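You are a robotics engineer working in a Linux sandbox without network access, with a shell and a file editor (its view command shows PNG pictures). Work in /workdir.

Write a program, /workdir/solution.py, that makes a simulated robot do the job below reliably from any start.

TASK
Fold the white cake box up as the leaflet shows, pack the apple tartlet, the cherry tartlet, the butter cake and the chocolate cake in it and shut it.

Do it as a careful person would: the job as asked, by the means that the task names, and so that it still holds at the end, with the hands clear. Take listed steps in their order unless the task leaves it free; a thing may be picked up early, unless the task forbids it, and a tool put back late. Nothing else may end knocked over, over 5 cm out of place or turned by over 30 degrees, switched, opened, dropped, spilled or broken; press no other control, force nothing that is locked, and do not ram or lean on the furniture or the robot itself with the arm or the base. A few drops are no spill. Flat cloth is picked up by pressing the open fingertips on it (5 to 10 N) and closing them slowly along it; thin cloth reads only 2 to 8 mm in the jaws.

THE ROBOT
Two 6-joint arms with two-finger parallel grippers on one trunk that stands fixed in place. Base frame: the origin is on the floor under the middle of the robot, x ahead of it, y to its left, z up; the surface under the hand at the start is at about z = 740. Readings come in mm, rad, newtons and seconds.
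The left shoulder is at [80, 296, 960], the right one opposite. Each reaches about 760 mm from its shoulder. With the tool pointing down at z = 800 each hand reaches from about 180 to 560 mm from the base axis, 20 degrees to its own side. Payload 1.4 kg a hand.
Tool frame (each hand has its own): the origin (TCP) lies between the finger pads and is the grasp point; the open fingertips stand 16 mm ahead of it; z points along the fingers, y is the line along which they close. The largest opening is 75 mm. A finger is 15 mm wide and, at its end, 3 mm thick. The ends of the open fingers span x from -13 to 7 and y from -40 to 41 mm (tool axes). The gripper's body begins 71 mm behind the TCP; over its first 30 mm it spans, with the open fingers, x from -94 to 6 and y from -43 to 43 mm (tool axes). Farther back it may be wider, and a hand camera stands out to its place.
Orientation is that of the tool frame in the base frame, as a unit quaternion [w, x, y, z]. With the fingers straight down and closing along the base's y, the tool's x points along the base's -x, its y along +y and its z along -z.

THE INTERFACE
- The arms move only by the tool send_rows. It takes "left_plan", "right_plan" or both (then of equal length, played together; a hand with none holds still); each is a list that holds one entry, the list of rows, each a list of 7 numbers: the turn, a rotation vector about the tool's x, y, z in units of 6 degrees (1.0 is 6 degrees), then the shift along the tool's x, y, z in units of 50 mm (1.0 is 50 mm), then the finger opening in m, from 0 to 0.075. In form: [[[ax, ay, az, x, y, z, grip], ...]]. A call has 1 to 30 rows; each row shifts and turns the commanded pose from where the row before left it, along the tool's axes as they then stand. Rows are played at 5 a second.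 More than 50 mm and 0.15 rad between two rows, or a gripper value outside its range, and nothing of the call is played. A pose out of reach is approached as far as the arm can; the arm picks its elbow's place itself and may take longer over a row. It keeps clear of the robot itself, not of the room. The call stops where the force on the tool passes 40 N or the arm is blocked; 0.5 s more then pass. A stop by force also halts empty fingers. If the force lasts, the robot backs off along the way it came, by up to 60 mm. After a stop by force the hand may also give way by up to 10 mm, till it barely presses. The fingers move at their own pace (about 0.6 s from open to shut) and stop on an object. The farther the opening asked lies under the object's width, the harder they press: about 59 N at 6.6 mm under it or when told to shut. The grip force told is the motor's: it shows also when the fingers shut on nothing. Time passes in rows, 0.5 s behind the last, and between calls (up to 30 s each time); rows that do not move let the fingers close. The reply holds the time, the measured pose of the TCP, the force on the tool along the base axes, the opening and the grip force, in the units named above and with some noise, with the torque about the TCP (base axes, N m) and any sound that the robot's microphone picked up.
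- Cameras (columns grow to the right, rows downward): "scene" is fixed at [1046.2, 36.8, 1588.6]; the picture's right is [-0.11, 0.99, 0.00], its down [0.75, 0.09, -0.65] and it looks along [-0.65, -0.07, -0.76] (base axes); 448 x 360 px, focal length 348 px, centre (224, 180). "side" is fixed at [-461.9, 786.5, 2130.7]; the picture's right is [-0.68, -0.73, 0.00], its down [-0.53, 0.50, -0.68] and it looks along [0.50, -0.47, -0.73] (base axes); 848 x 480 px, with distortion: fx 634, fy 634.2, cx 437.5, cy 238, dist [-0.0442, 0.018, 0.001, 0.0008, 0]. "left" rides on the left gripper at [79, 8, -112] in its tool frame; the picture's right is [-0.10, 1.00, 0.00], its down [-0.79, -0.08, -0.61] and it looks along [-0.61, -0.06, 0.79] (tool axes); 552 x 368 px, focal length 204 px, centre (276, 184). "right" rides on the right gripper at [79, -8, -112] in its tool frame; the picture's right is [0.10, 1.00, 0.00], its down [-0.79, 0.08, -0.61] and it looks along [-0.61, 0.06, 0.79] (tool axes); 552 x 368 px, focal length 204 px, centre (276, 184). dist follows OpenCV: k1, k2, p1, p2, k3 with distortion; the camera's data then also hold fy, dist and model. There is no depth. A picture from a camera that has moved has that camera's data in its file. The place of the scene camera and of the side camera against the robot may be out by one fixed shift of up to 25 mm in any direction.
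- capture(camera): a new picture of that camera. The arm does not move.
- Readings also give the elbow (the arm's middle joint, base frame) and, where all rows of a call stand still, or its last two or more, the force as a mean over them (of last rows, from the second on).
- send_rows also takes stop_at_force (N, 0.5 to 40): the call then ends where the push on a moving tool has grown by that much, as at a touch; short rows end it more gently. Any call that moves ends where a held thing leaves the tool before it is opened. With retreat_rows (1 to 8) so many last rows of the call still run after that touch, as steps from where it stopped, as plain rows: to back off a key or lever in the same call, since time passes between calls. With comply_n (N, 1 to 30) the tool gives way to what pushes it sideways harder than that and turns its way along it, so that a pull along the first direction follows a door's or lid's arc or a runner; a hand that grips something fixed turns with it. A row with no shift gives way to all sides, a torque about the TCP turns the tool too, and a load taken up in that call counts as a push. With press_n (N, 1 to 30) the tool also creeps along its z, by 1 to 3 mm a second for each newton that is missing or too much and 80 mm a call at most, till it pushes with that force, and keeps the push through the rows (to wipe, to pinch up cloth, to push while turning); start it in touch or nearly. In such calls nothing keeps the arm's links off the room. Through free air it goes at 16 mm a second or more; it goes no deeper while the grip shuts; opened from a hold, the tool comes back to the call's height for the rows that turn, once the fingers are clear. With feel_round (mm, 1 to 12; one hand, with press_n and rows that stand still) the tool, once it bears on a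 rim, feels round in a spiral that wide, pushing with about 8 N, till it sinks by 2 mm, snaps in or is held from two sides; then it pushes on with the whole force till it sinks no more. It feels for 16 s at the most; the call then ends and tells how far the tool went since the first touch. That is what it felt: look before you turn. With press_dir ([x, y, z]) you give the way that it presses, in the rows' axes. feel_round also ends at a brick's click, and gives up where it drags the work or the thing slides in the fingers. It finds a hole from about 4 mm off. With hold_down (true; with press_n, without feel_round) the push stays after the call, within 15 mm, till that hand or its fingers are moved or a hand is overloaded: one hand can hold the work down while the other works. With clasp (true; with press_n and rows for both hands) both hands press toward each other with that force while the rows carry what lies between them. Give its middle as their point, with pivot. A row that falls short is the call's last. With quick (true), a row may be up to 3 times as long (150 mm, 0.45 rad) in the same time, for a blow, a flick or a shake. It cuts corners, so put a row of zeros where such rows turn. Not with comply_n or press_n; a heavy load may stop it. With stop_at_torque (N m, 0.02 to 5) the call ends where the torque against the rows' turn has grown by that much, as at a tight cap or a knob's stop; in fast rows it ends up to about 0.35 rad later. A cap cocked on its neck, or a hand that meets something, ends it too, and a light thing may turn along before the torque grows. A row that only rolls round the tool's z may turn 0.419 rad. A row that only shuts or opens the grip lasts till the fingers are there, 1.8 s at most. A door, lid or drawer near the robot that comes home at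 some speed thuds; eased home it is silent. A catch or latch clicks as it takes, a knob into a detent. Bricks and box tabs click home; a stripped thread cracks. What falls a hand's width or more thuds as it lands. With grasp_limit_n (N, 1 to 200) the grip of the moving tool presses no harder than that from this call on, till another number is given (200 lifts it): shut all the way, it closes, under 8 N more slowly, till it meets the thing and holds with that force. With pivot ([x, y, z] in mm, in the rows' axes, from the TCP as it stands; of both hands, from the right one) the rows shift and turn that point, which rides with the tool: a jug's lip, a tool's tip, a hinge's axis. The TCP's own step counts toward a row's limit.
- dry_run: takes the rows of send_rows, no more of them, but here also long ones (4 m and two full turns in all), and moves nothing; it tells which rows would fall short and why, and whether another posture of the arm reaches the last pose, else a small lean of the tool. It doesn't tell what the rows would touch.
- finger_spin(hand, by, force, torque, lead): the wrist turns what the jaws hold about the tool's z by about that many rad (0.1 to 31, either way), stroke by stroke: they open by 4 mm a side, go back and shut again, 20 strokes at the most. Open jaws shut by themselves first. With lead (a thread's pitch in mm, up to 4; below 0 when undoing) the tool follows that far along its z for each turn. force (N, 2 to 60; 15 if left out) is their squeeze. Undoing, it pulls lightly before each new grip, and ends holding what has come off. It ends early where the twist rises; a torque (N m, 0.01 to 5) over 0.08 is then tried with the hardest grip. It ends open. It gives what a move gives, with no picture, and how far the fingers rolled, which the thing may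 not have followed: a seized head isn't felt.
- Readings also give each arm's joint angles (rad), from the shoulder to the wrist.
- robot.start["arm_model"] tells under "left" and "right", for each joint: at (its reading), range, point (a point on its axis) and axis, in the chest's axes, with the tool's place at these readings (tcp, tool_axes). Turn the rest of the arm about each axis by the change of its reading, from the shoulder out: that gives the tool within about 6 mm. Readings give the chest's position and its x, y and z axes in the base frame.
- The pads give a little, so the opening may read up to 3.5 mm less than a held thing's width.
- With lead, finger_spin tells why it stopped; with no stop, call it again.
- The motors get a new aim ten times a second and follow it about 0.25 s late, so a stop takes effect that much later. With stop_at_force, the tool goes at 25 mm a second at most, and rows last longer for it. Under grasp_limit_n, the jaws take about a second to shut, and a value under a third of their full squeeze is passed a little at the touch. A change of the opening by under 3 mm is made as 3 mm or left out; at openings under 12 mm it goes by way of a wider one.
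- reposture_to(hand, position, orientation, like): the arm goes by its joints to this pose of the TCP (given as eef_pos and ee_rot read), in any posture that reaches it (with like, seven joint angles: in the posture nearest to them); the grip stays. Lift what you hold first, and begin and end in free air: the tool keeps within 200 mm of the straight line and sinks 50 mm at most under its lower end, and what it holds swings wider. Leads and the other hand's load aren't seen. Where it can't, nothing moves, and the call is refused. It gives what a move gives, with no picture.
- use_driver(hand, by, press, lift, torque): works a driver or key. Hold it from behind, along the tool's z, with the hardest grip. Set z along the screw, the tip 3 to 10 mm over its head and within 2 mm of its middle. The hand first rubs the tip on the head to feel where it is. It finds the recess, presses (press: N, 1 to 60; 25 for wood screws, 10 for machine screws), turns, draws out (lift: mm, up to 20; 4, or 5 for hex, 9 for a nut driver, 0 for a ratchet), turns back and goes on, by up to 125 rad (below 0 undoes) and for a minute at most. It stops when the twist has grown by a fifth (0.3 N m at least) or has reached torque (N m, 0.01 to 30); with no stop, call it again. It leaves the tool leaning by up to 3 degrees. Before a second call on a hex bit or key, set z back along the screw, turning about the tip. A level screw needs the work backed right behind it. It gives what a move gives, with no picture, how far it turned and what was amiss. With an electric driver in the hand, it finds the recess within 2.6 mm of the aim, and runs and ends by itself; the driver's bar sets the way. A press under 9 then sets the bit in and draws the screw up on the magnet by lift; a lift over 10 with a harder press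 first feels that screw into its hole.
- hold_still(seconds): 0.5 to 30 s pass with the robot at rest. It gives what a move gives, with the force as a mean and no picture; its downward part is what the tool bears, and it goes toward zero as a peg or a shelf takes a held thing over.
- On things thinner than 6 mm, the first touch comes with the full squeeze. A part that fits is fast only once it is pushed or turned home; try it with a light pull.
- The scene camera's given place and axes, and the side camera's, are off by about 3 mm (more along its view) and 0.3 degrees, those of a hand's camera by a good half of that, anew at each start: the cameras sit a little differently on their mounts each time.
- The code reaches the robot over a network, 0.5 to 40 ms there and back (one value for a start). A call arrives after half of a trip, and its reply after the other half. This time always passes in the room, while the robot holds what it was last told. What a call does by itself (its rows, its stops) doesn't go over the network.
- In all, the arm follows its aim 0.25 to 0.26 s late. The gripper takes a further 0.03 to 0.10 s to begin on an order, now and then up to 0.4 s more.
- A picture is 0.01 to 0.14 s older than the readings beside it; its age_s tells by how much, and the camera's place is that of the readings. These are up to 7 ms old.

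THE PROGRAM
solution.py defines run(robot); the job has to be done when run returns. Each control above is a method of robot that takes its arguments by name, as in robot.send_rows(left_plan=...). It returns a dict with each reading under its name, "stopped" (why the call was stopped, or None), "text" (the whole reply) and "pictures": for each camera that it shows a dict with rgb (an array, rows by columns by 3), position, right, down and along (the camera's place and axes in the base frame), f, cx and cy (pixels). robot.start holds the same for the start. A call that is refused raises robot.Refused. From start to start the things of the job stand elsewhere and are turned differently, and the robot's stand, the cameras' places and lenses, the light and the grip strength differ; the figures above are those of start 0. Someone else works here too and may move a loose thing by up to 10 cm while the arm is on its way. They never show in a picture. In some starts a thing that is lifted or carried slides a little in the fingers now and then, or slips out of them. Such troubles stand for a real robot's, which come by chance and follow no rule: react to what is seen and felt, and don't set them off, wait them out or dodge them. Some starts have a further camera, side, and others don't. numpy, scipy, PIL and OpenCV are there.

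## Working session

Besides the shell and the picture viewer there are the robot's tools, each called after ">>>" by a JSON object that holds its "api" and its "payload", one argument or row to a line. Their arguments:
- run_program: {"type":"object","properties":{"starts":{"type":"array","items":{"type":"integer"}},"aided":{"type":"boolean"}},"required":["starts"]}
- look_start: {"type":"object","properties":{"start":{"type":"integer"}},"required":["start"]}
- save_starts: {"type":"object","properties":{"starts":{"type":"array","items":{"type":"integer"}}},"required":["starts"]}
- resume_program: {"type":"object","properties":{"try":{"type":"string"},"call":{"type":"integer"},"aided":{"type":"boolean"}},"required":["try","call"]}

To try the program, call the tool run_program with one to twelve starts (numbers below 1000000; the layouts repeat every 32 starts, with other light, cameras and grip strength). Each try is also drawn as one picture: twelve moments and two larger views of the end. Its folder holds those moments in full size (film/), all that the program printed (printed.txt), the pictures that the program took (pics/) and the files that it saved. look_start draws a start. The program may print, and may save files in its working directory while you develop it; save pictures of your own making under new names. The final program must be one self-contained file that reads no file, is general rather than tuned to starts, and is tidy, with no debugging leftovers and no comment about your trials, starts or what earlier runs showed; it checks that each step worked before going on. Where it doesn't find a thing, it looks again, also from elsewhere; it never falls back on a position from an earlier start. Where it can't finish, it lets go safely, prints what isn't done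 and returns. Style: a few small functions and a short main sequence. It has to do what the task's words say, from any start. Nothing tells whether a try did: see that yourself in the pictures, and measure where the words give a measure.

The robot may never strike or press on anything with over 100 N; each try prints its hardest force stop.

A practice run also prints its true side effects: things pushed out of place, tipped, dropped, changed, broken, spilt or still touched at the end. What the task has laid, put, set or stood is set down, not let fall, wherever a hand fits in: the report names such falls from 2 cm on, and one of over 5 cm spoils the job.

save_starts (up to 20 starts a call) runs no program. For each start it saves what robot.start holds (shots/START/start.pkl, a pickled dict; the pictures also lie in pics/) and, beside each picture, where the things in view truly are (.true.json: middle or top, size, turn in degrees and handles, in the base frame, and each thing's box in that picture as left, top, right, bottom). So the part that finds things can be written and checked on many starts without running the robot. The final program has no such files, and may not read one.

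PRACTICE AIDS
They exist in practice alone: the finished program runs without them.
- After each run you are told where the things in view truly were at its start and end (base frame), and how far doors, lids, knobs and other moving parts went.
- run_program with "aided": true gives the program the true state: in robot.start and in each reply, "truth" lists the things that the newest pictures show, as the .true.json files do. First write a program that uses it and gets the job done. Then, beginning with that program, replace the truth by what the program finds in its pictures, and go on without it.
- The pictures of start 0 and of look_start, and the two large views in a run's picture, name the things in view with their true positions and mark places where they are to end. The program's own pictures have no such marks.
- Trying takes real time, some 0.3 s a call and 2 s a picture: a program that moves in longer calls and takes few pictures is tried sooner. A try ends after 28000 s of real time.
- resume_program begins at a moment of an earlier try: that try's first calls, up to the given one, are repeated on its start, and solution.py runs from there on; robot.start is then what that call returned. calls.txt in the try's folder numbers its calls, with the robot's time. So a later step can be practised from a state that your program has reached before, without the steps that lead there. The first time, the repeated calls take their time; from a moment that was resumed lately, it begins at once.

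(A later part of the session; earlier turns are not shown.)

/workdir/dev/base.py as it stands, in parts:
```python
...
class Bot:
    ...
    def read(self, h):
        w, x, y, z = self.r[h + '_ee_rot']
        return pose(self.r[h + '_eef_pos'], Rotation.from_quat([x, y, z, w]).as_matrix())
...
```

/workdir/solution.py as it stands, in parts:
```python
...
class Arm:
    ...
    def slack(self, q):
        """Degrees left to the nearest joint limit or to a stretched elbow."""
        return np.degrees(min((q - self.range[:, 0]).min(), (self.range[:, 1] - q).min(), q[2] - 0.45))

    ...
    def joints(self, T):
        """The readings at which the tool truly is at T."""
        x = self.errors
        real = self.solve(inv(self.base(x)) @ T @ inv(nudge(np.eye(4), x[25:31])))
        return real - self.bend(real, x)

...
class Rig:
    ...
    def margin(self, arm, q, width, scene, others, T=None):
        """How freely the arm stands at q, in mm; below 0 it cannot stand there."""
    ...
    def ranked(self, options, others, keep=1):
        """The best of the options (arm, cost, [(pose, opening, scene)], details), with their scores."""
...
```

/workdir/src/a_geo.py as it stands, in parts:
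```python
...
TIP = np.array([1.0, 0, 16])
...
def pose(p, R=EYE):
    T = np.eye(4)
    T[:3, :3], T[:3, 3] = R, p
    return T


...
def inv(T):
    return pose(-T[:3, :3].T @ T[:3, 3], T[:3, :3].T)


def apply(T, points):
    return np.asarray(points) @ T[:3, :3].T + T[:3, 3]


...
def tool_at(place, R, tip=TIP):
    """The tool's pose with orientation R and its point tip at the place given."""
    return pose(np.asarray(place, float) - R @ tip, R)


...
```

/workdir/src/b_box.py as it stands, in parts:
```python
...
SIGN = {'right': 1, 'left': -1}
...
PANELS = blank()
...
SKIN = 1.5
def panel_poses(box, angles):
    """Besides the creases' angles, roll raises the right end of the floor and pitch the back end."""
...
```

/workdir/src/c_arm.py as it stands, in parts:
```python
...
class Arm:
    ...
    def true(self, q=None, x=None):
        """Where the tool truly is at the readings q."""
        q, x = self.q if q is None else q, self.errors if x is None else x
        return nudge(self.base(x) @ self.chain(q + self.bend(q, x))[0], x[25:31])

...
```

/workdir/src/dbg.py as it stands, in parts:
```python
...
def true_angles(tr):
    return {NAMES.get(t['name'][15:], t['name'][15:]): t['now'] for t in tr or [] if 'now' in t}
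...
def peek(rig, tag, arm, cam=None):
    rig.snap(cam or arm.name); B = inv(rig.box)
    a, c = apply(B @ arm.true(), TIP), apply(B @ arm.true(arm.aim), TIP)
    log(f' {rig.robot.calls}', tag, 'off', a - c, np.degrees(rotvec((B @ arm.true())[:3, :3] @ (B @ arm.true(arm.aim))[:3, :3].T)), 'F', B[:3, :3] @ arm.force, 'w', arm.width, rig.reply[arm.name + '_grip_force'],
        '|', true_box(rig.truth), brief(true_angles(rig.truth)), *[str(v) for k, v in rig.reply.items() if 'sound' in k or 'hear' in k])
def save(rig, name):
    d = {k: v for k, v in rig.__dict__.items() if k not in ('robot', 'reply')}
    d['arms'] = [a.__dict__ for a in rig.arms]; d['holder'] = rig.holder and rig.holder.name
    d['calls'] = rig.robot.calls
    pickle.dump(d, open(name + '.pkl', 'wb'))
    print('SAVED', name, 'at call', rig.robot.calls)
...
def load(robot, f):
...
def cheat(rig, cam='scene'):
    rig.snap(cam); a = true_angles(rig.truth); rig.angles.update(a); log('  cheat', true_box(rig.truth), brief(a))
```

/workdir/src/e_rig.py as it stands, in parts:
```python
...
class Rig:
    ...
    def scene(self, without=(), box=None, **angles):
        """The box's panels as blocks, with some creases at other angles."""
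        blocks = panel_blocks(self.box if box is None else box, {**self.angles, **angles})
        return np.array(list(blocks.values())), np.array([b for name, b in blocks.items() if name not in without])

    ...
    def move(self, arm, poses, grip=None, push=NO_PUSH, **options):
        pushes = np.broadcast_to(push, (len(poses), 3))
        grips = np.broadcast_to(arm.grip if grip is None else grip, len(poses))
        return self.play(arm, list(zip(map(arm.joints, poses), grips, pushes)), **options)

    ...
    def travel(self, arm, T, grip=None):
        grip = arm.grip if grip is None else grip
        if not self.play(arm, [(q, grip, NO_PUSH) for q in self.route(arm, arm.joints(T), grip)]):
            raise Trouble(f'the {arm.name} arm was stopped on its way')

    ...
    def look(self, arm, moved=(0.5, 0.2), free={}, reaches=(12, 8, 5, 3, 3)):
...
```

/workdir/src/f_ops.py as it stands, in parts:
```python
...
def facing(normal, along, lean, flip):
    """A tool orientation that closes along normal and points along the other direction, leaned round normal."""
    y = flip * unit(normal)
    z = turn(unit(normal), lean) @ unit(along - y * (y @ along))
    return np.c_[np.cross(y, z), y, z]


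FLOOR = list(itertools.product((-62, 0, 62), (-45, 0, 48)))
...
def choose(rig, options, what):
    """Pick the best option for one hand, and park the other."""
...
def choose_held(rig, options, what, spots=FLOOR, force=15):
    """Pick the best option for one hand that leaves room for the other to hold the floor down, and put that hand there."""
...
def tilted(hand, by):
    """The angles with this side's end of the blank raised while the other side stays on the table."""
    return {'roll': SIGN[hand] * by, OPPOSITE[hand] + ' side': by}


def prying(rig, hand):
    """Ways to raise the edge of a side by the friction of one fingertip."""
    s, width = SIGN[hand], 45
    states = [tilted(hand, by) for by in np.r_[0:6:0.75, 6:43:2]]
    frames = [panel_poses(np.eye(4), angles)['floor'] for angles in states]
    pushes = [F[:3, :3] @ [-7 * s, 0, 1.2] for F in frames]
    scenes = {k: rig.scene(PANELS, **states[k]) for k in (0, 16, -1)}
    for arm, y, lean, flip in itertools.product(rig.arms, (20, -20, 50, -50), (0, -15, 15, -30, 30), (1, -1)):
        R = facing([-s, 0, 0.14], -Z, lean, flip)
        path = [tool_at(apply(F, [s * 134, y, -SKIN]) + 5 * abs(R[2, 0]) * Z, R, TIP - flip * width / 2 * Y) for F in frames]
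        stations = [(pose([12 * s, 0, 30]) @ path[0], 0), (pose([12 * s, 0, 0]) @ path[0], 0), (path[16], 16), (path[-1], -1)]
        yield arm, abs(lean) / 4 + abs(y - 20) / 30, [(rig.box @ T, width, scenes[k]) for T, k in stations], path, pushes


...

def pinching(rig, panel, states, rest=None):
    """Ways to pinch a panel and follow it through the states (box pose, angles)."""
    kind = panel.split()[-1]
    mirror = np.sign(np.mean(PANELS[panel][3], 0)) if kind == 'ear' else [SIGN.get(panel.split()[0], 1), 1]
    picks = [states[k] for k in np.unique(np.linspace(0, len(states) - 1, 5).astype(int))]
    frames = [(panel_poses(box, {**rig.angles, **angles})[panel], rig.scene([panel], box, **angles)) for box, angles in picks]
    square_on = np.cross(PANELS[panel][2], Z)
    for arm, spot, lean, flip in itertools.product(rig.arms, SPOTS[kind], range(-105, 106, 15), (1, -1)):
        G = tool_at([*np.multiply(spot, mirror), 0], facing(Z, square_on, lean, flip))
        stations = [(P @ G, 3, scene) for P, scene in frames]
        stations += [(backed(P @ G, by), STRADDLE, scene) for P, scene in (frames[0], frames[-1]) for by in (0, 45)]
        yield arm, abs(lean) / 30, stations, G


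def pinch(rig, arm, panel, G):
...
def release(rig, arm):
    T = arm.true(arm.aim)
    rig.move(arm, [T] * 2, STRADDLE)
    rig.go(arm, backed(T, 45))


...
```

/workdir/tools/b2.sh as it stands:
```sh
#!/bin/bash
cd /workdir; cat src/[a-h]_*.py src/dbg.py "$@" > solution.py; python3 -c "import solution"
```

>>> {"api": "resume_program", "payload": {
  "try": "017_start20",
  "call": 43,
  "aided": true
}}

```text
start 20: the program ran to its end; ended at 138 s after 47 calls; force stops 0; side effects: none; picture: runs/018_start20/film.png
truly, at the start (base frame, mm): white cake box middle [403.0, 38.0, 741.0], turned -104.0 degrees; apple tartlet middle [360.0, 291.0, 757.0], turned 1.0 degrees; white cake box inside top [405.0, 38.0, 743.0], turned -104.0 degrees; cherry tartlet middle [359.0, 377.0, 757.0], turned 41.0 degrees; butter cake middle [294.0, -331.0, 757.0], turned -6.0 degrees; chocolate cake middle [380.0, -324.0, 757.0], turned 34.0 degrees; white cake box right side middle [377.0, -69.0, 741.0], turned to 0.0 degrees (shut 90.0, open 0.0); white cake box right front ear middle [280.0, -44.0, 741.0], turned to -0.0 degrees (shut 90.0, open 0.0); white cake box left front ear middle [333.0, 169.0, 741.0], turned to -0.0 degrees (shut 90.0, open 0.0); white cake box right back ear middle [471.0, -92.0, 741.0], turned to 0.0 degrees (shut 90.0, open 0.0); white cake box front wall middle [308.0, 62.0, 741.0], turned to -0.0 degrees (shut 90.0, open 0.0); white cake box wall top middle [282.0, 68.0, 741.0], turned to -0.0 degrees (shut 90.0, open 0.0); white cake box inner wall middle [257.0, 75.0, 741.0], turned to 0.0 degrees (shut 90.0, open 0.0); white cake box left side middle [430.0, 145.0, 741.0], turned to 0.0 degrees (shut 90.0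, open 0.0); white cake box back wall middle [498.0, 15.0, 741.0], turned to -0.0 degrees (shut 90.0, open 0.0); tartlet board middle [359.0, 334.0, 744.0], turned 1.0 degrees
truly, at the end (base frame, mm): white cake box middle [402.0, 31.0, 742.0], turned -103.0 degrees; apple tartlet middle [360.0, 291.0, 757.0], turned 1.0 degrees; white cake box inside top [404.0, 31.0, 743.0], turned -103.0 degrees; cherry tartlet middle [359.0, 377.0, 757.0], turned 41.0 degrees; butter cake middle [294.0, -331.0, 757.0], turned -6.0 degrees; chocolate cake middle [380.0, -324.0, 757.0], turned 34.0 degrees; white cake box left side middle [428.0, 138.0, 745.0], turned to 9.1 degrees (shut 90.0, open 0.0); white cake box left front ear middle [330.0, 161.0, 745.0], turned to -0.0 degrees (shut 90.0, open 0.0); white cake box left back ear middle [522.0, 116.0, 745.0], turned to 0.6 degrees (shut 90.0, open 0.0); white cake box front wall middle [307.0, 54.0, 742.0], turned to 0.2 degrees (shut 90.0, open 0.0); white cake box back wall middle [497.0, 9.0, 742.0], turned to -0.0 degrees (shut 90.0, open 0.0); white cake box wall top middle [281.0, 60.0, 742.0], turned to -0.0 degrees (shut 90.0, open 0.0); white cake box inner wall middle [255.0, 66.0, 742.0], turned to -0.0 degrees (shut 90.0, open 0.0); white cake box left lid wing middle [613.0, 84.0, 742.0], turned to 1.3 degrees (shut 90.0, open 0.0); white cake box right side middle [377.0, -76.0, 742.0], turned to 0.6 degrees (shut 90.0, open 0.0); cake board middle [337.0, -328.0, 744.0], turned -86.0 degrees
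truly, parts that move: white cake box right side turns from 90 (shut) to 0 (open) degrees: 0 at the start, 0 to 7.6 on the way, 0.6 at the end; white cake box right front ear turns from 90 (shut) to 0 (open) degrees: -0 at the start, -0 to -0 on the way, 0 at the end; white cake box left front ear turns from 90 (shut) to 0 (open) degrees: -0 at the start, -0 to 0.1 on the way, -0 at the end; white cake box right back ear turns from 90 (shut) to 0 (open) degrees: 0 at the start, 0 to 0 on the way, 0 at the end; white cake box front wall turns from 90 (shut) to 0 (open) degrees: -0 at the start, -0 to 3.4 on the way, 0.2 at the end; white cake box wall top turns from 90 (shut) to 0 (open) degrees: -0 at the start, -0 to -0 on the way, -0 at the end; white cake box inner wall turns from 90 (shut) to 0 (open) degrees: 0 at the start, 0 to 0 on the way, -0 at the end; white cake box left side turns from 90 (shut) to 0 (open) degrees: 0 at the start, 0 to 39.2 on the way, 9.1 at the end
0.1] F [ 2.8  1.7 10.3] w 0.0 38.3 | [ 403.   38.  744. -104.    2.] ls=1.7 rs=0.7 lbe=0.8 fro=0.8
 48 free off [-0.8 -0.8 -0.2] [-0.1 -0.1 -0.2] F [-0.2 -0.4 -1.3] w 0.0 38.0 | [ 403.   39.  742. -104.    0.] ls=9.2 rs=0.7 lbe=0.8 fro=0.8
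 50 later off [-0.8 -0.8 -0.2] [-0.1 -0.1 -0.2] F [-0.2 -0.4 -1.3] w 0.0 38.0 | [ 403.   39.  742. -104.    0.] ls=9.2 rs=0.7 lbe=0.8 fro=0.8
  cheat [ 403.   39.  742. -104.    0.] ls=9.2 rs=0.7 lbe=0.8 fro=0.8
SAVED free at call 51
plan scoop left 20.0
  look54 129 146 278 [ 1.4  3.7  0.7  0.3  0.3 -0.4] left side:8.6/9.2
 56 scoop off [-2.1 -4.2 -1. ] [-0.6  0.1  0.2] F [-0.  -0.7  0.9] w 40.0 0.0 | [ 403.   39.  742. -104.    0.] ls=9.2 lbe=0.8 fro=0.8 lw=1.3
 58 scoop off [-4.1 -2.6  1.3] [-0.5  0.2  0.4] F [-2.7  1.4  1.6] w 40.0 0.1 | [ 403.   39.  742. -104.    0.] ls=9.2 lbe=0.8 fro=0.8 lw=1.3
 60 scoop off [-2.7 -3.5 -3.5] [-0.8  0.6  0.2] F [-0.7  2.  -1.1] w 40.0 1.0 | [ 403.   23.  750. -103.    4.] ls=11.0 lbe=0.8 fro=0.8 lw=1.3
 62 scoop off [-1.7 -0.5  1.8] [ 0.3  0.3 -0.2] F [ 1.1 -1.1 -0.7] w 0.0 38.1 | [ 402.   16.  742. -102.    0.] ls=11.3 lw=1.3
SAVED scoop at call 62
 64 down off [-0.7 -1.8  1.5] [-0.3 -0.2  0.2] F [-0.6  0.7  1. ] w 0.0 37.8 | [ 402.   16.  742. -102.    0.] ls=11.3 lw=1.3
SAVED down at call 64
 66 bent 80 off [-2.  -2.8 -0.4] [-0.3  0.1  0.3] F [ 0.2 -1.5 -0.7] w 0.0 38.2 | [ 402.   15.  742. -102.    0.] ls=9.0 lw=1.3
 69 open off [ 0.2 -1.6  2.9] [ 0.  -0.3 -0.1] F [0.9 1.2 1.8] w 44.4 0.1 | [ 401.   24.  745. -103.    2.] ls=5.1 lw=1.3
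 71 bent 80 off [-1.4 -2.4 -1.5] [-0.4  0.2 -0. ] F [-0.9 -1.1 -0.7] w 0.0 36.7 | [ 401.   21.  742. -103.    0.] ls=9.2 lw=1.3
 75 open off [-1.5 -2.7  2.5] [-0.1  0.   0.2] F [ 0.3 -0.7  1.8] w 44.4 0.0 | [ 402.   30.  745. -103.    2.] ls=4.9 lw=1.3
 77 bent 90 off [-2.1  0.3  2.8] [0.5 0.  0.1] F [ 0.2 -1.8  0.6] w 0.0 38.9 | [ 402.   28.  742. -103.    0.] ls=9.2 lw=1.3
 80 open off [-0.3 -3.3  0.2] [-0.  -0.1  0.1] F [ 0.6 -0.4  1. ] w 45.1 0.0 | [ 402.   31.  742. -103.    0.] ls=7.4 lw=1.3
 82 later off [-0.3 -3.3  0.2] [-0.  -0.1  0.1] F [ 0.6 -0.4  1. ] w 45.1 0.0 | [ 402.   31.  743. -103.    1.] ls=7.4 lw=1.3
 84 bent 112 off [-1.7 -1.5  0.7] [ 0.1 -0.2  0.1] F [-1.5 -3.2  0. ] w 0.0 38.7 | [ 402.   31.  742. -103.    0.] ls=9.1 lw=1.3
 87 open off [-2.8 -3.5 -0.8] [-0.5  0.1 -0.1] F [ 0.9  2.6 -2. ] w 45.3 0.1 | [ 402.   31.  742. -103.    0.] ls=9.1 lw=1.3
  cheat [ 402.   31.  742. -103.    0.] ls=9.1 lw=1.3
SAVED fold at call 90
```

```bash
cd /workdir
python3 - <<'E'
p='src/f_ops.py'; s=open(p).read()
a=s.index('def prying'); b=s.index('def pinching')
s=s[:a]+'''def rubbing(rig, panel, edges, states, roll):
    """Ways for the inner face of one finger to take a point of a panel's edge along through the states."""
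    width, out = 45, np.cross(Z, PANELS[panel][2])
    frames = [panel_poses(np.eye(4), {**rig.angles, **angles})[panel] for angles in states]
    scenes = {k: rig.scene([panel, *PANELS][:1 if roll > 10 else None], **states[k]) for k in (0, len(states) // 2, -1)}
    for arm, (cost, edge), lean, flip in itertools.product(rig.arms, enumerate(edges), (0, -15, 15, -30, 30), (1, -1)):
        R = facing(np.tan(np.radians(roll)) * Z - out, -Z, lean, flip)
        arc = np.array([apply(F, [*edge, -SKIN]) for F in frames])
        arc -= (arc[0, 2] - 5 * abs(R[2, 0])) * (Z + np.tan(np.radians(roll)) * out)
        path = [tool_at(p, R, TIP - flip * width / 2 * Y) for p in arc]
        stations = [(pose(14 * out + 30 * Z) @ path[0], 0), (pose(14 * out) @ path[0], 0)] + [(path[k], k) for k in scenes]
        yield arm, abs(lean) / 4 + cost, [(rig.box @ T, width, scenes[k]) for T, k in stations], path, out


def rub(rig, option, pushes, back):
    """Put the fingertip on the table, against the edge, and up the path with the pushes (inward, upward); let the panel down to path[back]."""
    arm, _, stations, path, out = option
    rig.travel(arm, stations[0][0], stations[0][1])
    rig.look(arm)
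    box, full = rig.box, pushes[0][0]
    play = lambda rows: rig.move(arm, [box @ pose(off * out + up * Z) @ T for T, off, up, _, _ in rows],
                                 push=[box[:3, :3] @ (lift * Z - press * out) for _, _, _, press, lift in rows])
    play([(path[0], *row) for row in ((13, 18, 0, 0), (12, 9, 0, 0), (12, 4, 0, 0), (12, 1, 0, 0), (11, 0, 0, -1.5), (7, 0, 1, -2), (3, 0, 1.5, -2),
                                      *((0, 0, part * full, -3) for part in (0.35, 0.55, 0.8, 1)))])
    peek(rig, 'edge', arm)
    play([(T, 0, 0, *push) for T, push in zip(path, pushes)]); peek(rig, 'top', arm)
    down = path[:back:-1]
    play([(T, 0, 0, part * pushes[-1][0], 0) for T, part in zip(down, np.linspace(1, 0.3, len(down)))]); peek(rig, 'down', arm)
    play([(path[back], off, up, 0, 0) for off, up in ((0, 0), (4, -1), (10, -2), (20, -2), (35, 0))]); peek(rig, 'off', arm)
    return arm


def pry(rig, hand):
    s, tilts = SIGN[hand], np.r_[0:6:0.75, 6:43:2]
    options = rubbing(rig, hand + ' side', [(s * 134, y) for y in (20, -20, 50, -50)], [tilted(hand, by) for by in tilts], 8)
    option = choose_held(rig, options, 'pry up the blank', [(-s * 103, y) for y in (0, -35, 35)], 26)
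    rub(rig, option, [(7 * np.cos(a) + 1.2 * np.sin(a), 1.2 * np.cos(a) - 7 * np.sin(a)) for a in np.radians(tilts)], 12)


def lift(rig, hand):
    s, side = SIGN[hand], hand + ' side'
    bends = np.arange(rig.angles[side], 66, 2.5)
    options = rubbing(rig, side, [(s * 134, y) for y in (0, -35, 35)], [{side: a} for a in bends], 25)
    option = choose_held(rig, options, 'raise a side', [(x, y) for x, y in FLOOR if x * s >= 0], 26)
    arm = rub(rig, option, list(zip(np.linspace(7, 4, len(bends)), np.linspace(3, 1, len(bends)))), -7)
    rig.angles[side] = 40
    rig.look(arm, free={side: 12})


'''+s[b:]
open(p,'w').write(s)
E
cat > dev/f4.py <<'E'
def run(robot):
    rig = load(robot, '018_start20/free')
    side = 'left side'
    lift(rig, 'left'); cheat(rig, 'left'); save(rig, 'lift')
    if rig.angles[side] < 25: return
    sweep = lambda a, b: [(rig.box, {side: v}) for v in np.linspace(a, b, int(abs(b - a) / 5) + 2)]
    arm, _, _, G = choose(rig, pinching(rig, side, sweep(rig.angles[side], 115)), 'fold')
    follow = lambda states, g=None: rig.move(arm, [panel_poses(box, {**rig.angles, **angles})[side] @ G for box, angles in states], g)
    pinch(rig, arm, side, G); peek(rig, 'pinched', arm); save(rig, 'pinched')
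    a = rig.angles[side]
    for top, wait in ((80, 0), (80, 10), (90, 0), (112, 0)):
        follow(sweep(a, top), 0); peek(rig, f'bent {top}', arm)
        if wait: rig.robot.hold_still(seconds=wait)
        a = top - 22
        follow(sweep(top, a)); follow(sweep(a, a), 45); peek(rig, 'open', arm)
        if top == 90: rig.robot.hold_still(seconds=10); peek(rig, 'later', arm)
    release(rig, arm); cheat(rig, 'left'); save(rig, 'fold')
E
tools/b2.sh dev/f4.py
```

```text
(no output)
```

>>> {"api": "resume_program", "payload": {
  "try": "018_start20",
  "call": 51,
  "aided": true
}}

```text
start 20: the program ran to its end; ended at 165 s after 52 calls; force stops 0; side effects: none; picture: runs/019_start20/film.png
truly, at the start (base frame, mm): white cake box middle [403.0, 38.0, 741.0], turned -104.0 degrees; apple tartlet middle [360.0, 291.0, 757.0], turned 1.0 degrees; white cake box inside top [405.0, 38.0, 743.0], turned -104.0 degrees; cherry tartlet middle [359.0, 377.0, 757.0], turned 41.0 degrees; butter cake middle [294.0, -331.0, 757.0], turned -6.0 degrees; chocolate cake middle [380.0, -324.0, 757.0], turned 34.0 degrees; white cake box right side middle [377.0, -69.0, 741.0], turned to 0.0 degrees (shut 90.0, open 0.0); white cake box right front ear middle [280.0, -44.0, 741.0], turned to -0.0 degrees (shut 90.0, open 0.0); white cake box left front ear middle [333.0, 169.0, 741.0], turned to -0.0 degrees (shut 90.0, open 0.0); white cake box right back ear middle [471.0, -92.0, 741.0], turned to 0.0 degrees (shut 90.0, open 0.0); white cake box front wall middle [308.0, 62.0, 741.0], turned to -0.0 degrees (shut 90.0, open 0.0); white cake box wall top middle [282.0, 68.0, 741.0], turned to -0.0 degrees (shut 90.0, open 0.0);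 white cake box inner wall middle [257.0, 75.0, 741.0], turned to 0.0 degrees (shut 90.0, open 0.0); white cake box left side middle [430.0, 145.0, 741.0], turned to 0.0 degrees (shut 90.0, open 0.0); white cake box back wall middle [498.0, 15.0, 741.0], turned to -0.0 degrees (shut 90.0, open 0.0); tartlet board middle [359.0, 334.0, 744.0], turned 1.0 degrees
truly, at the end (base frame, mm): white cake box middle [399.0, 23.0, 742.0], turned -103.0 degrees; apple tartlet middle [360.0, 291.0, 757.0], turned 1.0 degrees; white cake box inside top [401.0, 23.0, 743.0], turned -103.0 degrees; cherry tartlet middle [359.0, 377.0, 757.0], turned 41.0 degrees; butter cake middle [294.0, -331.0, 757.0], turned -6.0 degrees; chocolate cake middle [380.0, -324.0, 757.0], turned 34.0 degrees; white cake box left side middle [422.0, 121.0, 761.0], turned to 54.8 degrees (shut 90.0, open 0.0); white cake box left front ear middle [325.0, 143.0, 761.0], turned to 0.1 degrees (shut 90.0, open 0.0); white cake box left back ear middle [517.0, 98.0, 761.0], turned to 0.7 degrees (shut 90.0, open 0.0); white cake box front wall middle [304.0, 46.0, 742.0], turned to 0.4 degrees (shut 90.0, open 0.0); white cake box back wall middle [494.0, 1.0, 742.0], turned to -0.0 degrees (shut 90.0, open 0.0); white cake box wall top middle [278.0, 52.0, 742.0], turned to -0.0 degrees (shut 90.0, open 0.0); white cake box inner wall middle [252.0, 58.0, 742.0], turned to -0.0 degrees (shut 90.0, open 0.0); white cake box left lid wing middle [610.0, 76.0, 742.0], turned to 1.3 degrees (shut 90.0, open 0.0); cake board middle [337.0, -328.0, 744.0], turned -86.0 degrees; white cake box right side middle [374.0, -84.0, 742.0], turned to 0.6 degrees (shut 90.0, open 0.0)
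truly, parts that move: white cake box right side turns from 90 (shut) to 0 (open) degrees: 0 at the start, 0 to 0.7 on the way, 0.6 at the end; white cake box right front ear turns from 90 (shut) to 0 (open) degrees: -0 at the start, -0 to 0.6 on the way, 0.6 at the end; white cake box left front ear turns from 90 (shut) to 0 (open) degrees: -0 at the start, -0 to 0.1 on the way, 0.1 at the end; white cake box right back ear turns from 90 (shut) to 0 (open) degrees: 0 at the start, 0 to 0 on the way, 0 at the end; white cake box front wall turns from 90 (shut) to 0 (open) degrees: -0 at the start, -0 to 0.8 on the way, 0.4 at the end; white cake box wall top turns from 90 (shut) to 0 (open) degrees: -0 at the start, -0 to -0 on the way, -0 at the end; white cake box inner wall turns from 90 (shut) to 0 (open) degrees: 0 at the start, 0 to 0 on the way, -0 at the end; white cake box left side turns from 90 (shut) to 0 (open) degrees: 0 at the start, 0 to 109.3 on the way, 54.8 at the end
se a side left 19.0 hold (0, -45)
  look54 138 159 253 [-1.8 -0.4 -0.2  0.1  0.4 -0. ] 
  look57 90 98 286 [ 2.1  0.7 -1.2 -0.   0.5 -0.5] 
 59 edge off [ 2.9 -2.6  1.7] [-0.2 -0.  -0. ] F [-7.1  1.4  4.4] w 45.1 2.0 | [ 403.   38.  741. -104.    0.] ls=9.0 fro=0.7 lbe=0.8 rs=0.7
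 61 top off [ 0.5 -1.9  1.8] [-0.3 -0.5  0.2] F [-4.1  0.3 -1.6] w 44.9 1.4 | [ 403.   38.  741. -104.    0.] ls=61.9 fro=0.7 lbe=0.8 rs=0.7
 63 down off [-0.4 -2.5  0.7] [-0.4  0.  -0.1] F [-1.1 -1.4  0.6] w 44.9 1.0 | [ 403.   38.  741. -104.    0.] ls=50.5 fro=0.7 lbe=0.8 rs=0.7
 65 off off [ 0.3 -2.3  1. ] [-0.   0.1  0.1] F [-0.1 -2.4  1.8] w 44.7 0.1 | [ 403.   38.  741. -104.    0.] ls=29.7 fro=0.7 lbe=0.8 rs=0.7
  look66 79 80 277 [ 0.1  0.1 -0.3 -0.1 -0.1 -0. ] left side:32.0/29.7
  cheat [ 403.   38.  741. -104.    0.] ls=29.7 fro=0.7 lbe=0.8 rs=0.7
SAVED lift at call 67
plan fold left 13.4
  look73 153 164 351 [ 1.8  2.3  2.1  0.4 -0.1 -0.1] left side:28.8/29.7
 77 pinched off [-3.2 -1.   4.8] [-0.5 -0.1  0.4] F [-1.6  1.   0.1] w 2.2 50.2 | [ 402.   36.  742. -104.    1.] ls=29.2 lbe=0.8 bac=0.7 fro=0.7 lw=1.3
SAVED pinched at call 77
 79 bent 80 off [3.3 0.6 8.8] [ 0.3 -1.7  0.4] F [-0.1 -2.4 -0.3] w 2.2 49.7 | [ 403.   32.  742. -104.    0.] ls=77.8 lbe=0.8 fro=0.7 lw=1.3 rs=0.7
 82 open off [0.8 0.7 5.2] [ 0.5 -0.6  0. ] F [ 0.7 -1.   0.7] w 44.4 0.1 | [ 401.   30.  742. -104.    0.] ls=37.6 lbe=0.8 fro=0.7 lw=1.3
 84 bent 80 off [ 8.9  0.4 11.3] [-0.  -3.2  0.2] F [-0.  -1.6  4.1] w 2.0 49.4 | [ 401.   25.  741. -104.    0.] ls=76.2 lbe=0.7 fro=0.7 lw=1.3 rs=0.7
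 88 open off [ 2.6 -1.5  5.3] [-0.1 -1.   0.2] F [ 0.7 -1.8  0.5] w 45.3 0.1 | [ 401.   27.  742. -104.    0.] ls=43.1 lbe=0.7 fro=0.7 lw=1.3
 90 bent 90 off [ 7.4 -0.7 10.7] [-0.  -2.8  0.7] F [ 0.4 -1.   4. ] w 2.2 49.4 | [ 402.   28.  742. -103.    0.] ls=86.5 lbe=0.7 lw=1.3 rs=0.7
 93 open off [ 2.9 -2.2  5.7] [ 0.2 -1.   0.2] F [-0.5 -0.3  0.1] w 44.9 0.1 | [ 401.   27.  742. -103.    0.] ls=45.6 lbe=0.7 lw=1.3
 95 later off [ 2.9 -2.2  5.7] [ 0.2 -1.   0.2] F [-0.5 -0.3  0.1] w 44.9 0.1 | [ 401.   27.  742. -103.    0.] ls=45.6 lbe=0.7 lw=1.3
 97 bent 112 off [ 6.8 -4.1 10.7] [-0.3 -2.2  0.4] F [-0.8 -2.6  4. ] w 2.2 50.0 | [ 400.   33.  742. -104.    0.] ls=109.3 lbe=0.7 fro=0.7 lw=1.3
 100 open off [ 0.9 -1.   8.4] [ 0.4 -0.7  0.1] F [0.1 0.4 0.1] w 44.7 0.0 | [ 400.   29.  742. -104.    0.] ls=54.8 lbe=0.7 lw=1.3
  cheat [ 399.   23.  742. -103.    0.] ls=54.8 lbe=0.7 lw=1.3
SAVED fold at call 103
```

```bash
cd /workdir
cat > dev/f5.py <<'E'
def run(robot):
    rig = load(robot, '019_start20/pinched')
    side = 'left side'; arm = rig.arms[1]
    sweep = lambda a, b: [(rig.box, {side: v}) for v in np.linspace(a, b, int(abs(b - a) / 5) + 2)]
    G = inv(panel_poses(rig.box, rig.angles)[side]) @ arm.true(arm.aim); G[0, 3] -= 5
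    follow = lambda states, g=None: rig.move(arm, [panel_poses(box, {**rig.angles, **angles})[side] @ G for box, angles in states], g)
    a = 30
    for top, wait in ((100, 0), (100, 3), (100, 10), (100, 30), (100, 60), (100, 120), (125, 0)):
        follow(sweep(a, top), 0); peek(rig, f'bent {top} {wait}', arm)
        for k in range(max(1, wait // 30) if wait else 0): rig.robot.hold_still(seconds=min(wait, 30))
        a = 60
        follow(sweep(top, a)); follow(sweep(a, a), 60); peek(rig, 'open', arm)
        a = true_angles(rig.truth)[side]; follow(sweep(60, a))
    rig.robot.hold_still(seconds=30); peek(rig, 'later', arm)
E
tools/b2.sh dev/f5.py
```

```text
(no output)
```

>>> {"api": "resume_program", "payload": {
  "try": "019_start20",
  "call": 77,
  "aided": true
}}

```text
start 20: the program ran to its end; ended at 435 s after 53 calls; force stops 0; side effects: none; picture: runs/020_start20/film.png
truly, at the start (base frame, mm): white cake box middle [403.0, 38.0, 741.0], turned -104.0 degrees; apple tartlet middle [360.0, 291.0, 757.0], turned 1.0 degrees; white cake box inside top [405.0, 38.0, 743.0], turned -104.0 degrees; cherry tartlet middle [359.0, 377.0, 757.0], turned 41.0 degrees; butter cake middle [294.0, -331.0, 757.0], turned -6.0 degrees; chocolate cake middle [380.0, -324.0, 757.0], turned 34.0 degrees; white cake box right side middle [377.0, -69.0, 741.0], turned to 0.0 degrees (shut 90.0, open 0.0); white cake box right front ear middle [280.0, -44.0, 741.0], turned to -0.0 degrees (shut 90.0, open 0.0); white cake box left front ear middle [333.0, 169.0, 741.0], turned to -0.0 degrees (shut 90.0, open 0.0); white cake box right back ear middle [471.0, -92.0, 741.0], turned to 0.0 degrees (shut 90.0, open 0.0); white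 cake box front wall middle [308.0, 62.0, 741.0], turned to -0.0 degrees (shut 90.0, open 0.0); white cake box wall top middle [282.0, 68.0, 741.0], turned to -0.0 degrees (shut 90.0, open 0.0); white cake box inner wall middle [257.0, 75.0, 741.0], turned to 0.0 degrees (shut 90.0, open 0.0); white cake box left side middle [430.0, 145.0, 741.0], turned to 0.0 degrees (shut 90.0, open 0.0); white cake box back wall middle [498.0, 15.0, 741.0], turned to -0.0 degrees (shut 90.0, open 0.0); tartlet board middle [359.0, 334.0, 744.0], turned 1.0 degrees
truly, at the end (base frame, mm): white cake box middle [395.0, 39.0, 742.0], turned -104.0 degrees; apple tartlet middle [360.0, 291.0, 757.0], turned 1.0 degrees; white cake box inside top [397.0, 38.0, 743.0], turned -104.0 degrees; cherry tartlet middle [359.0, 377.0, 757.0], turned 41.0 degrees; butter cake middle [294.0, -331.0, 757.0], turned -6.0 degrees; chocolate cake middle [380.0, -324.0, 757.0], turned 34.0 degrees; white cake box left side middle [419.0, 134.0, 762.0], turned to 60.2 degrees (shut 90.0, open 0.0); white cake box left back ear middle [513.0, 111.0, 762.0], turned to 0.7 degrees (shut 90.0, open 0.0); white cake box left front ear middle [322.0, 158.0, 762.0], turned to 0.1 degrees (shut 90.0, open 0.0); white cake box back wall middle [490.0, 15.0, 742.0], turned to -0.0 degrees (shut 90.0, open 0.0); white cake box front wall middle [300.0, 62.0, 742.0], turned to 0.4 degrees (shut 90.0, open 0.0); white cake box wall top middle [274.0, 69.0, 742.0], turned to -0.0 degrees (shut 90.0, open 0.0); white cake box left lid wing middle [607.0, 89.0, 742.0], turned to 1.2 degrees (shut 90.0, open 0.0); white cake box inner wall middle [249.0, 75.0, 742.0], turned to -0.0 degrees (shut 90.0, open 0.0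); tartlet board middle [359.0, 334.0, 744.0], turned 1.0 degrees; white cake box lid middle [580.0, -7.0, 742.0], turned to 0.0 degrees (shut 90.0, open 0.0)
truly, parts that move: white cake box right side turns from 90 (shut) to 0 (open) degrees: 0 at the start, 0 to 0.7 on the way, 0.6 at the end; white cake box right front ear turns from 90 (shut) to 0 (open) degrees: -0 at the start, -0 to -0 on the way, 0 at the end; white cake box left front ear turns from 90 (shut) to 0 (open) degrees: -0 at the start, -0 to 0.1 on the way, 0.1 at the end; white cake box right back ear turns from 90 (shut) to 0 (open) degrees: 0 at the start, 0 to 0 on the way, 0 at the end; white cake box front wall turns from 90 (shut) to 0 (open) degrees: -0 at the start, -0 to 0.8 on the way, 0.4 at the end; white cake box wall top turns from 90 (shut) to 0 (open) degrees: -0 at the start, -0 to -0 on the way, -0 at the end; white cake box inner wall turns from 90 (shut) to 0 (open) degrees: 0 at the start, 0 to 0 on the way, -0 at the end; white cake box left side turns from 90 (shut) to 0 (open) degrees: 0 at the start, 0 to 123.8 on the way, 60.2 at the end
 79 bent 100 0 off [ 1.9 -0.4  4.5] [ 0.4 -1.2 -0.2] F [ 0.3 -0.4 -0.1] w 2.2 49.7 | [ 402.   36.  742. -104.    0.] ls=98.4 lbe=0.8 fro=0.7 rs=0.7 lw=1.3
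 82 open off [ 0.  -1.9  1.2] [ 0.1 -0.   0.1] F [-0.  -1.2  0.4] w 59.4 0.0 | [ 401.   36.  742. -104.    0.] ls=48.7 lbe=0.8 fro=0.7 lw=1.3
 85 bent 100 3 off [ 1.8 -1.6  4.4] [ 0.2 -0.8  0.1] F [-1.1 -0.9  1.2] w 2.2 49.8 | [ 401.   37.  742. -104.    0.] ls=98.8 lbe=0.8 fro=0.7 rs=0.7 lw=1.3
 89 open off [-0.5 -2.5  1.4] [ 0.1 -0.1 -0. ] F [ 0.5 -1.7  0.7] w 60.1 0.1 | [ 400.   36.  742. -104.    0.] ls=55.7 lbe=0.8 fro=0.7 lw=1.3
 92 bent 100 10 off [ 0.1 -2.   3.1] [ 0.1 -0.8  0.3] F [-0.9 -4.4  5.1] w 2.2 50.1 | [ 401.   39.  742. -104.    0.] ls=98.9 lbe=0.8 rs=0.7 lw=1.3
 96 open off [-0.8 -3.4 -0. ] [-0.1 -0.  -0.1] F [ 0.8 -0.6  0. ] w 60.1 0.0 | [ 399.   38.  742. -104.    0.] ls=57.8 lbe=0.8 lw=1.3
 99 bent 100 30 off [ 0.8 -1.1  3.1] [ 0.1 -0.7  0.2] F [-1.5 -1.5  1.1] w 2.2 49.8 | [ 400.   38.  742. -104.    0.] ls=98.9 lbe=0.8 rs=0.7 lw=1.3
 103 open off [-0.7 -3.1  1.1] [ 0.  -0.   0.1] F [ 0.1 -1.4 -0.1] w 60.5 0.0 | [ 397.   38.  742. -104.    0.] ls=57.8 lbe=0.8 lw=1.3
 106 bent 100 60 off [ 1.4 -1.1  3.3] [ 0.1 -1.   0.3] F [-0.5 -3.1  2.6] w 2.2 50.1 | [ 397.   38.  742. -104.    0.] ls=98.7 lbe=0.8 lw=1.3 rs=0.7
 111 open off [-0.5 -1.9  0.5] [-0.1 -0.   0.1] F [-0.8  0.5  0. ] w 60.3 0.1 | [ 396.   37.  742. -104.    0.] ls=57.9 lbe=0.8 lw=1.3
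 114 bent 100 120 off [ 1.3 -1.8  4.1] [ 0.1 -0.8  0.4] F [-0.8 -2.6 -0.1] w 2.2 49.1 | [ 397.   38.  742. -104.    0.] ls=98.7 lbe=0.8 lw=1.3 rs=0.7
 121 open off [-0.5 -0.5  2.5] [0.2 0.  0.2] F [-0.1 -0.2  0.2] w 60.1 0.1 | [ 396.   37.  742. -104.    0.] ls=57.9 lbe=0.7 lw=1.2
 124 bent 125 0 off [ 1.6 -1.8  3.8] [-0.1 -0.9  0.4] F [-2.7 -3.3  0.8] w 2.2 50.3 | [ 397.   39.  742. -103.    0.] ls=123.8 lbe=0.7 lw=1.2
 127 open off [-1.2 -1.   2.6] [ 0.2 -0.1  0.2] F [ 0.2 -0.8  1.1] w 60.5 0.1 | [ 395.   39.  742. -104.    0.] ls=60.2 lbe=0.7 lw=1.2
 130 later off [-0.7 -1.1  2.6] [ 0.2 -0.2  0.1] F [-0.8 -0.7  0.6] w 60.5 0.1 | [ 395.   39.  742. -104.    0.] ls=60.2 lbe=0.7 lw=1.2
```

```bash
cd /workdir
python3 - <<'E'
import sys,time; sys.path.insert(0,'/workdir')
from solution import *
rig=load(None,'019_start20/pinched')
side='left side'; arm=rig.arms[1]
G = inv(panel_poses(rig.box, rig.angles)[side]) @ arm.true(arm.aim); print(G)
for a in (100,125,135,145,155,165):
    T=panel_poses(rig.box,{side:a})[side]@G; q=arm.joints(T)
    print(a,np.degrees(q),arm.slack(q),rig.margin(arm,q,3,rig.scene([side],**{side:a}),[],T))
print(np.degrees(arm.range.T))
for top in (135,150,160):
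  for lo in (30,55):
    st=[(rig.box,{side:v}) for v in np.linspace(lo,top,20)]
    print(lo,top,[(round(s,1),o[0].name,round(o[1]*30)) for s,o in rig.ranked(pinching(rig,side,st),lambda a:[],3)])
E
```

```text
[[  -0.     0.     1.  -122. ]
 [  -1.    -0.    -0.     0.9]
 [   0.    -1.     0.     0. ]
 [   0.     0.     0.     1. ]]
100 [29.7 51.  78.9 50.6 98.3 11.6] 37.42850096841609 20.0
125 [ 39.1  66.2  57.9  70.4 120.   25.4] 17.60053697492242 20.0
135 [ 41.9  77.2  41.7  84.2 127.3  32.6] 3.7690611308689186 9.422652827172296
145 [ 44.2  94.4  14.2 105.4 133.6  41.2] -17.416051735898723 -93.54012933974681
155 [ 45.9  98.5  14.2 114.3 138.8  51.7] -26.285014245489876 -115.7125356137247
165 [ 47.  103.1  14.2 125.  142.5  64.1] -37.03457375806182 -142.58643439515453
[[-148.  -88.    2.  -88.    2. -118.]
 [ 173.  118.  175.   88.  178.  118.]]
30 135 [(np.float64(1.3), 'left', 0)]
55 135 [(np.float64(1.3), 'left', 0)]
30 150 []
55 150 []
30 160 []
55 160 []
```

```bash
cd /workdir && cat > dev/f5.py <<'E'
def run(robot):
    rig = load(robot, '019_start20/pinched')
    side = 'left side'; arm = rig.arms[1]
    sweep = lambda a, b: [(rig.box, {side: v}) for v in np.linspace(a, b, int(abs(b - a) / 5) + 2)]
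    G = inv(panel_poses(rig.box, rig.angles)[side]) @ arm.true(arm.aim); G[0, 3] -= 5
    follow = lambda states, g=None: rig.move(arm, [panel_poses(box, {**rig.angles, **angles})[side] @ G for box, angles in states], g)
    a = 30
    for top, wait in ((115, 8), (134, 8)):
        follow(sweep(a, top), 0); peek(rig, f'bent {top} {wait}', arm)
        rig.robot.hold_still(seconds=wait)
        follow(sweep(top, 75)); follow(sweep(75, 75), 60); peek(rig, 'open', arm)
        a = true_angles(rig.truth)[side]; follow(sweep(75, a))
    release(rig, arm); rig.angles[side] = a; rig.look(arm, (4, 2), {side: 4}); save(rig, 'fold')
E
tools/b2.sh dev/f5.py
```

```text
(no output)
```

>>> {"api": "resume_program", "payload": {
  "try": "019_start20",
  "call": 77,
  "aided": true
}}

```text
start 20: the program ran to its end; ended at 157 s after 17 calls; force stops 0; side effects: none; picture: runs/021_start20/film.png
truly, at the start (base frame, mm): white cake box middle [403.0, 38.0, 741.0], turned -104.0 degrees; apple tartlet middle [360.0, 291.0, 757.0], turned 1.0 degrees; white cake box inside top [405.0, 38.0, 743.0], turned -104.0 degrees; cherry tartlet middle [359.0, 377.0, 757.0], turned 41.0 degrees; butter cake middle [294.0, -331.0, 757.0], turned -6.0 degrees; chocolate cake middle [380.0, -324.0, 757.0], turned 34.0 degrees; white cake box right side middle [377.0, -69.0, 741.0], turned to 0.0 degrees (shut 90.0, open 0.0); white cake box right front ear middle [280.0, -44.0, 741.0], turned to -0.0 degrees (shut 90.0, open 0.0); white cake box left front ear middle [333.0, 169.0, 741.0], turned to -0.0 degrees (shut 90.0, open 0.0); white cake box right back ear middle [471.0, -92.0, 741.0], turned to 0.0 degrees (shut 90.0, open 0.0); white cake box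 front wall middle [308.0, 62.0, 741.0], turned to -0.0 degrees (shut 90.0, open 0.0); white cake box wall top middle [282.0, 68.0, 741.0], turned to -0.0 degrees (shut 90.0, open 0.0); white cake box inner wall middle [257.0, 75.0, 741.0], turned to 0.0 degrees (shut 90.0, open 0.0); white cake box left side middle [430.0, 145.0, 741.0], turned to 0.0 degrees (shut 90.0, open 0.0); white cake box back wall middle [498.0, 15.0, 741.0], turned to -0.0 degrees (shut 90.0, open 0.0); tartlet board middle [359.0, 334.0, 744.0], turned 1.0 degrees
truly, at the end (base frame, mm): white cake box middle [402.0, 38.0, 742.0], turned -104.0 degrees; apple tartlet middle [360.0, 291.0, 757.0], turned 1.0 degrees; white cake box inside top [403.0, 37.0, 743.0], turned -104.0 degrees; cherry tartlet middle [359.0, 377.0, 757.0], turned 41.0 degrees; butter cake middle [294.0, -331.0, 757.0], turned -6.0 degrees; chocolate cake middle [380.0, -324.0, 757.0], turned 34.0 degrees; white cake box left side middle [424.0, 127.0, 764.0], turned to 75.5 degrees (shut 90.0, open 0.0); white cake box left front ear middle [327.0, 151.0, 764.0], turned to -0.3 degrees (shut 90.0, open 0.0); white cake box left back ear middle [518.0, 104.0, 764.0], turned to 0.1 degrees (shut 90.0, open 0.0); white cake box front wall middle [307.0, 61.0, 742.0], turned to 0.3 degrees (shut 90.0, open 0.0); white cake box back wall middle [497.0, 14.0, 742.0], turned to -0.1 degrees (shut 90.0, open 0.0); white cake box wall top middle [281.0, 67.0, 742.0], turned to -0.0 degrees (shut 90.0, open 0.0); white cake box inner wall middle [255.0, 74.0, 742.0], turned to -0.0 degrees (shut 90.0, open 0.0); white cake box left lid wing middle [613.0, 88.0, 742.0], turned to 1.3 degrees (shut 90.0, open 0.0); tartlet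 board middle [359.0, 334.0, 744.0], turned 1.0 degrees; cake board middle [337.0, -328.0, 744.0], turned -86.0 degrees
truly, parts that move: white cake box right side turns from 90 (shut) to 0 (open) degrees: 0 at the start, 0 to 0.7 on the way, 0.7 at the end; white cake box right front ear turns from 90 (shut) to 0 (open) degrees: -0 at the start, -0 to 0.5 on the way, 0.5 at the end; white cake box left front ear turns from 90 (shut) to 0 (open) degrees: -0 at the start, -0.3 to 0.1 on the way, -0.3 at the end; white cake box right back ear turns from 90 (shut) to 0 (open) degrees: 0 at the start, 0 to 0.6 on the way, 0.6 at the end; white cake box front wall turns from 90 (shut) to 0 (open) degrees: -0 at the start, -0 to 0.7 on the way, 0.3 at the end; white cake box wall top turns from 90 (shut) to 0 (open) degrees: -0 at the start, -0 to -0 on the way, -0 at the end; white cake box inner wall turns from 90 (shut) to 0 (open) degrees: 0 at the start, 0 to 0 on the way, -0 at the end; white cake box left side turns from 90 (shut) to 0 (open) degrees: 0 at the start, 0 to 132.6 on the way, 75.5 at the end
 79 bent 115 8 off [ 2.3 -1.2  4.3] [ 0.1 -1.1 -0. ] F [-1.8 -3.4  1. ] w 2.2 50.0 | [ 402.   37.  742. -104.    0.] ls=113.5 lbe=0.8 fro=0.7 rs=0.7 lw=1.3
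 83 open off [-0.4 -3.   2.3] [ 0.2 -0.   0.2] F [ 0.2  1.2 -0.7] w 59.4 0.3 | [ 401.   37.  742. -104.    0.] ls=66.4 lbe=0.8 fro=0.7 lw=1.3 rs=0.7
 86 bent 134 8 off [ 0.8 -1.6  3.4] [-0.2 -0.6  0.2] F [-0.4 -0.3  0.6] w 2.2 49.8 | [ 405.   37.  743. -104.    1.] ls=132.5 lbe=0.7 rs=0.7
 90 open off [ 0.6 -4.7 -0.3] [-0.2  0.1 -0.1] F [0.4 1.3 0.3] w 60.1 0.0 | [ 402.   38.  742. -104.    0.] ls=75.5 lw=1.3 rs=0.7
  look94 156 172 348 [ 0.   1.4  2.3  0.1 -0.1  0.3] left side:77.6/75.5
SAVED fold at call 94
```

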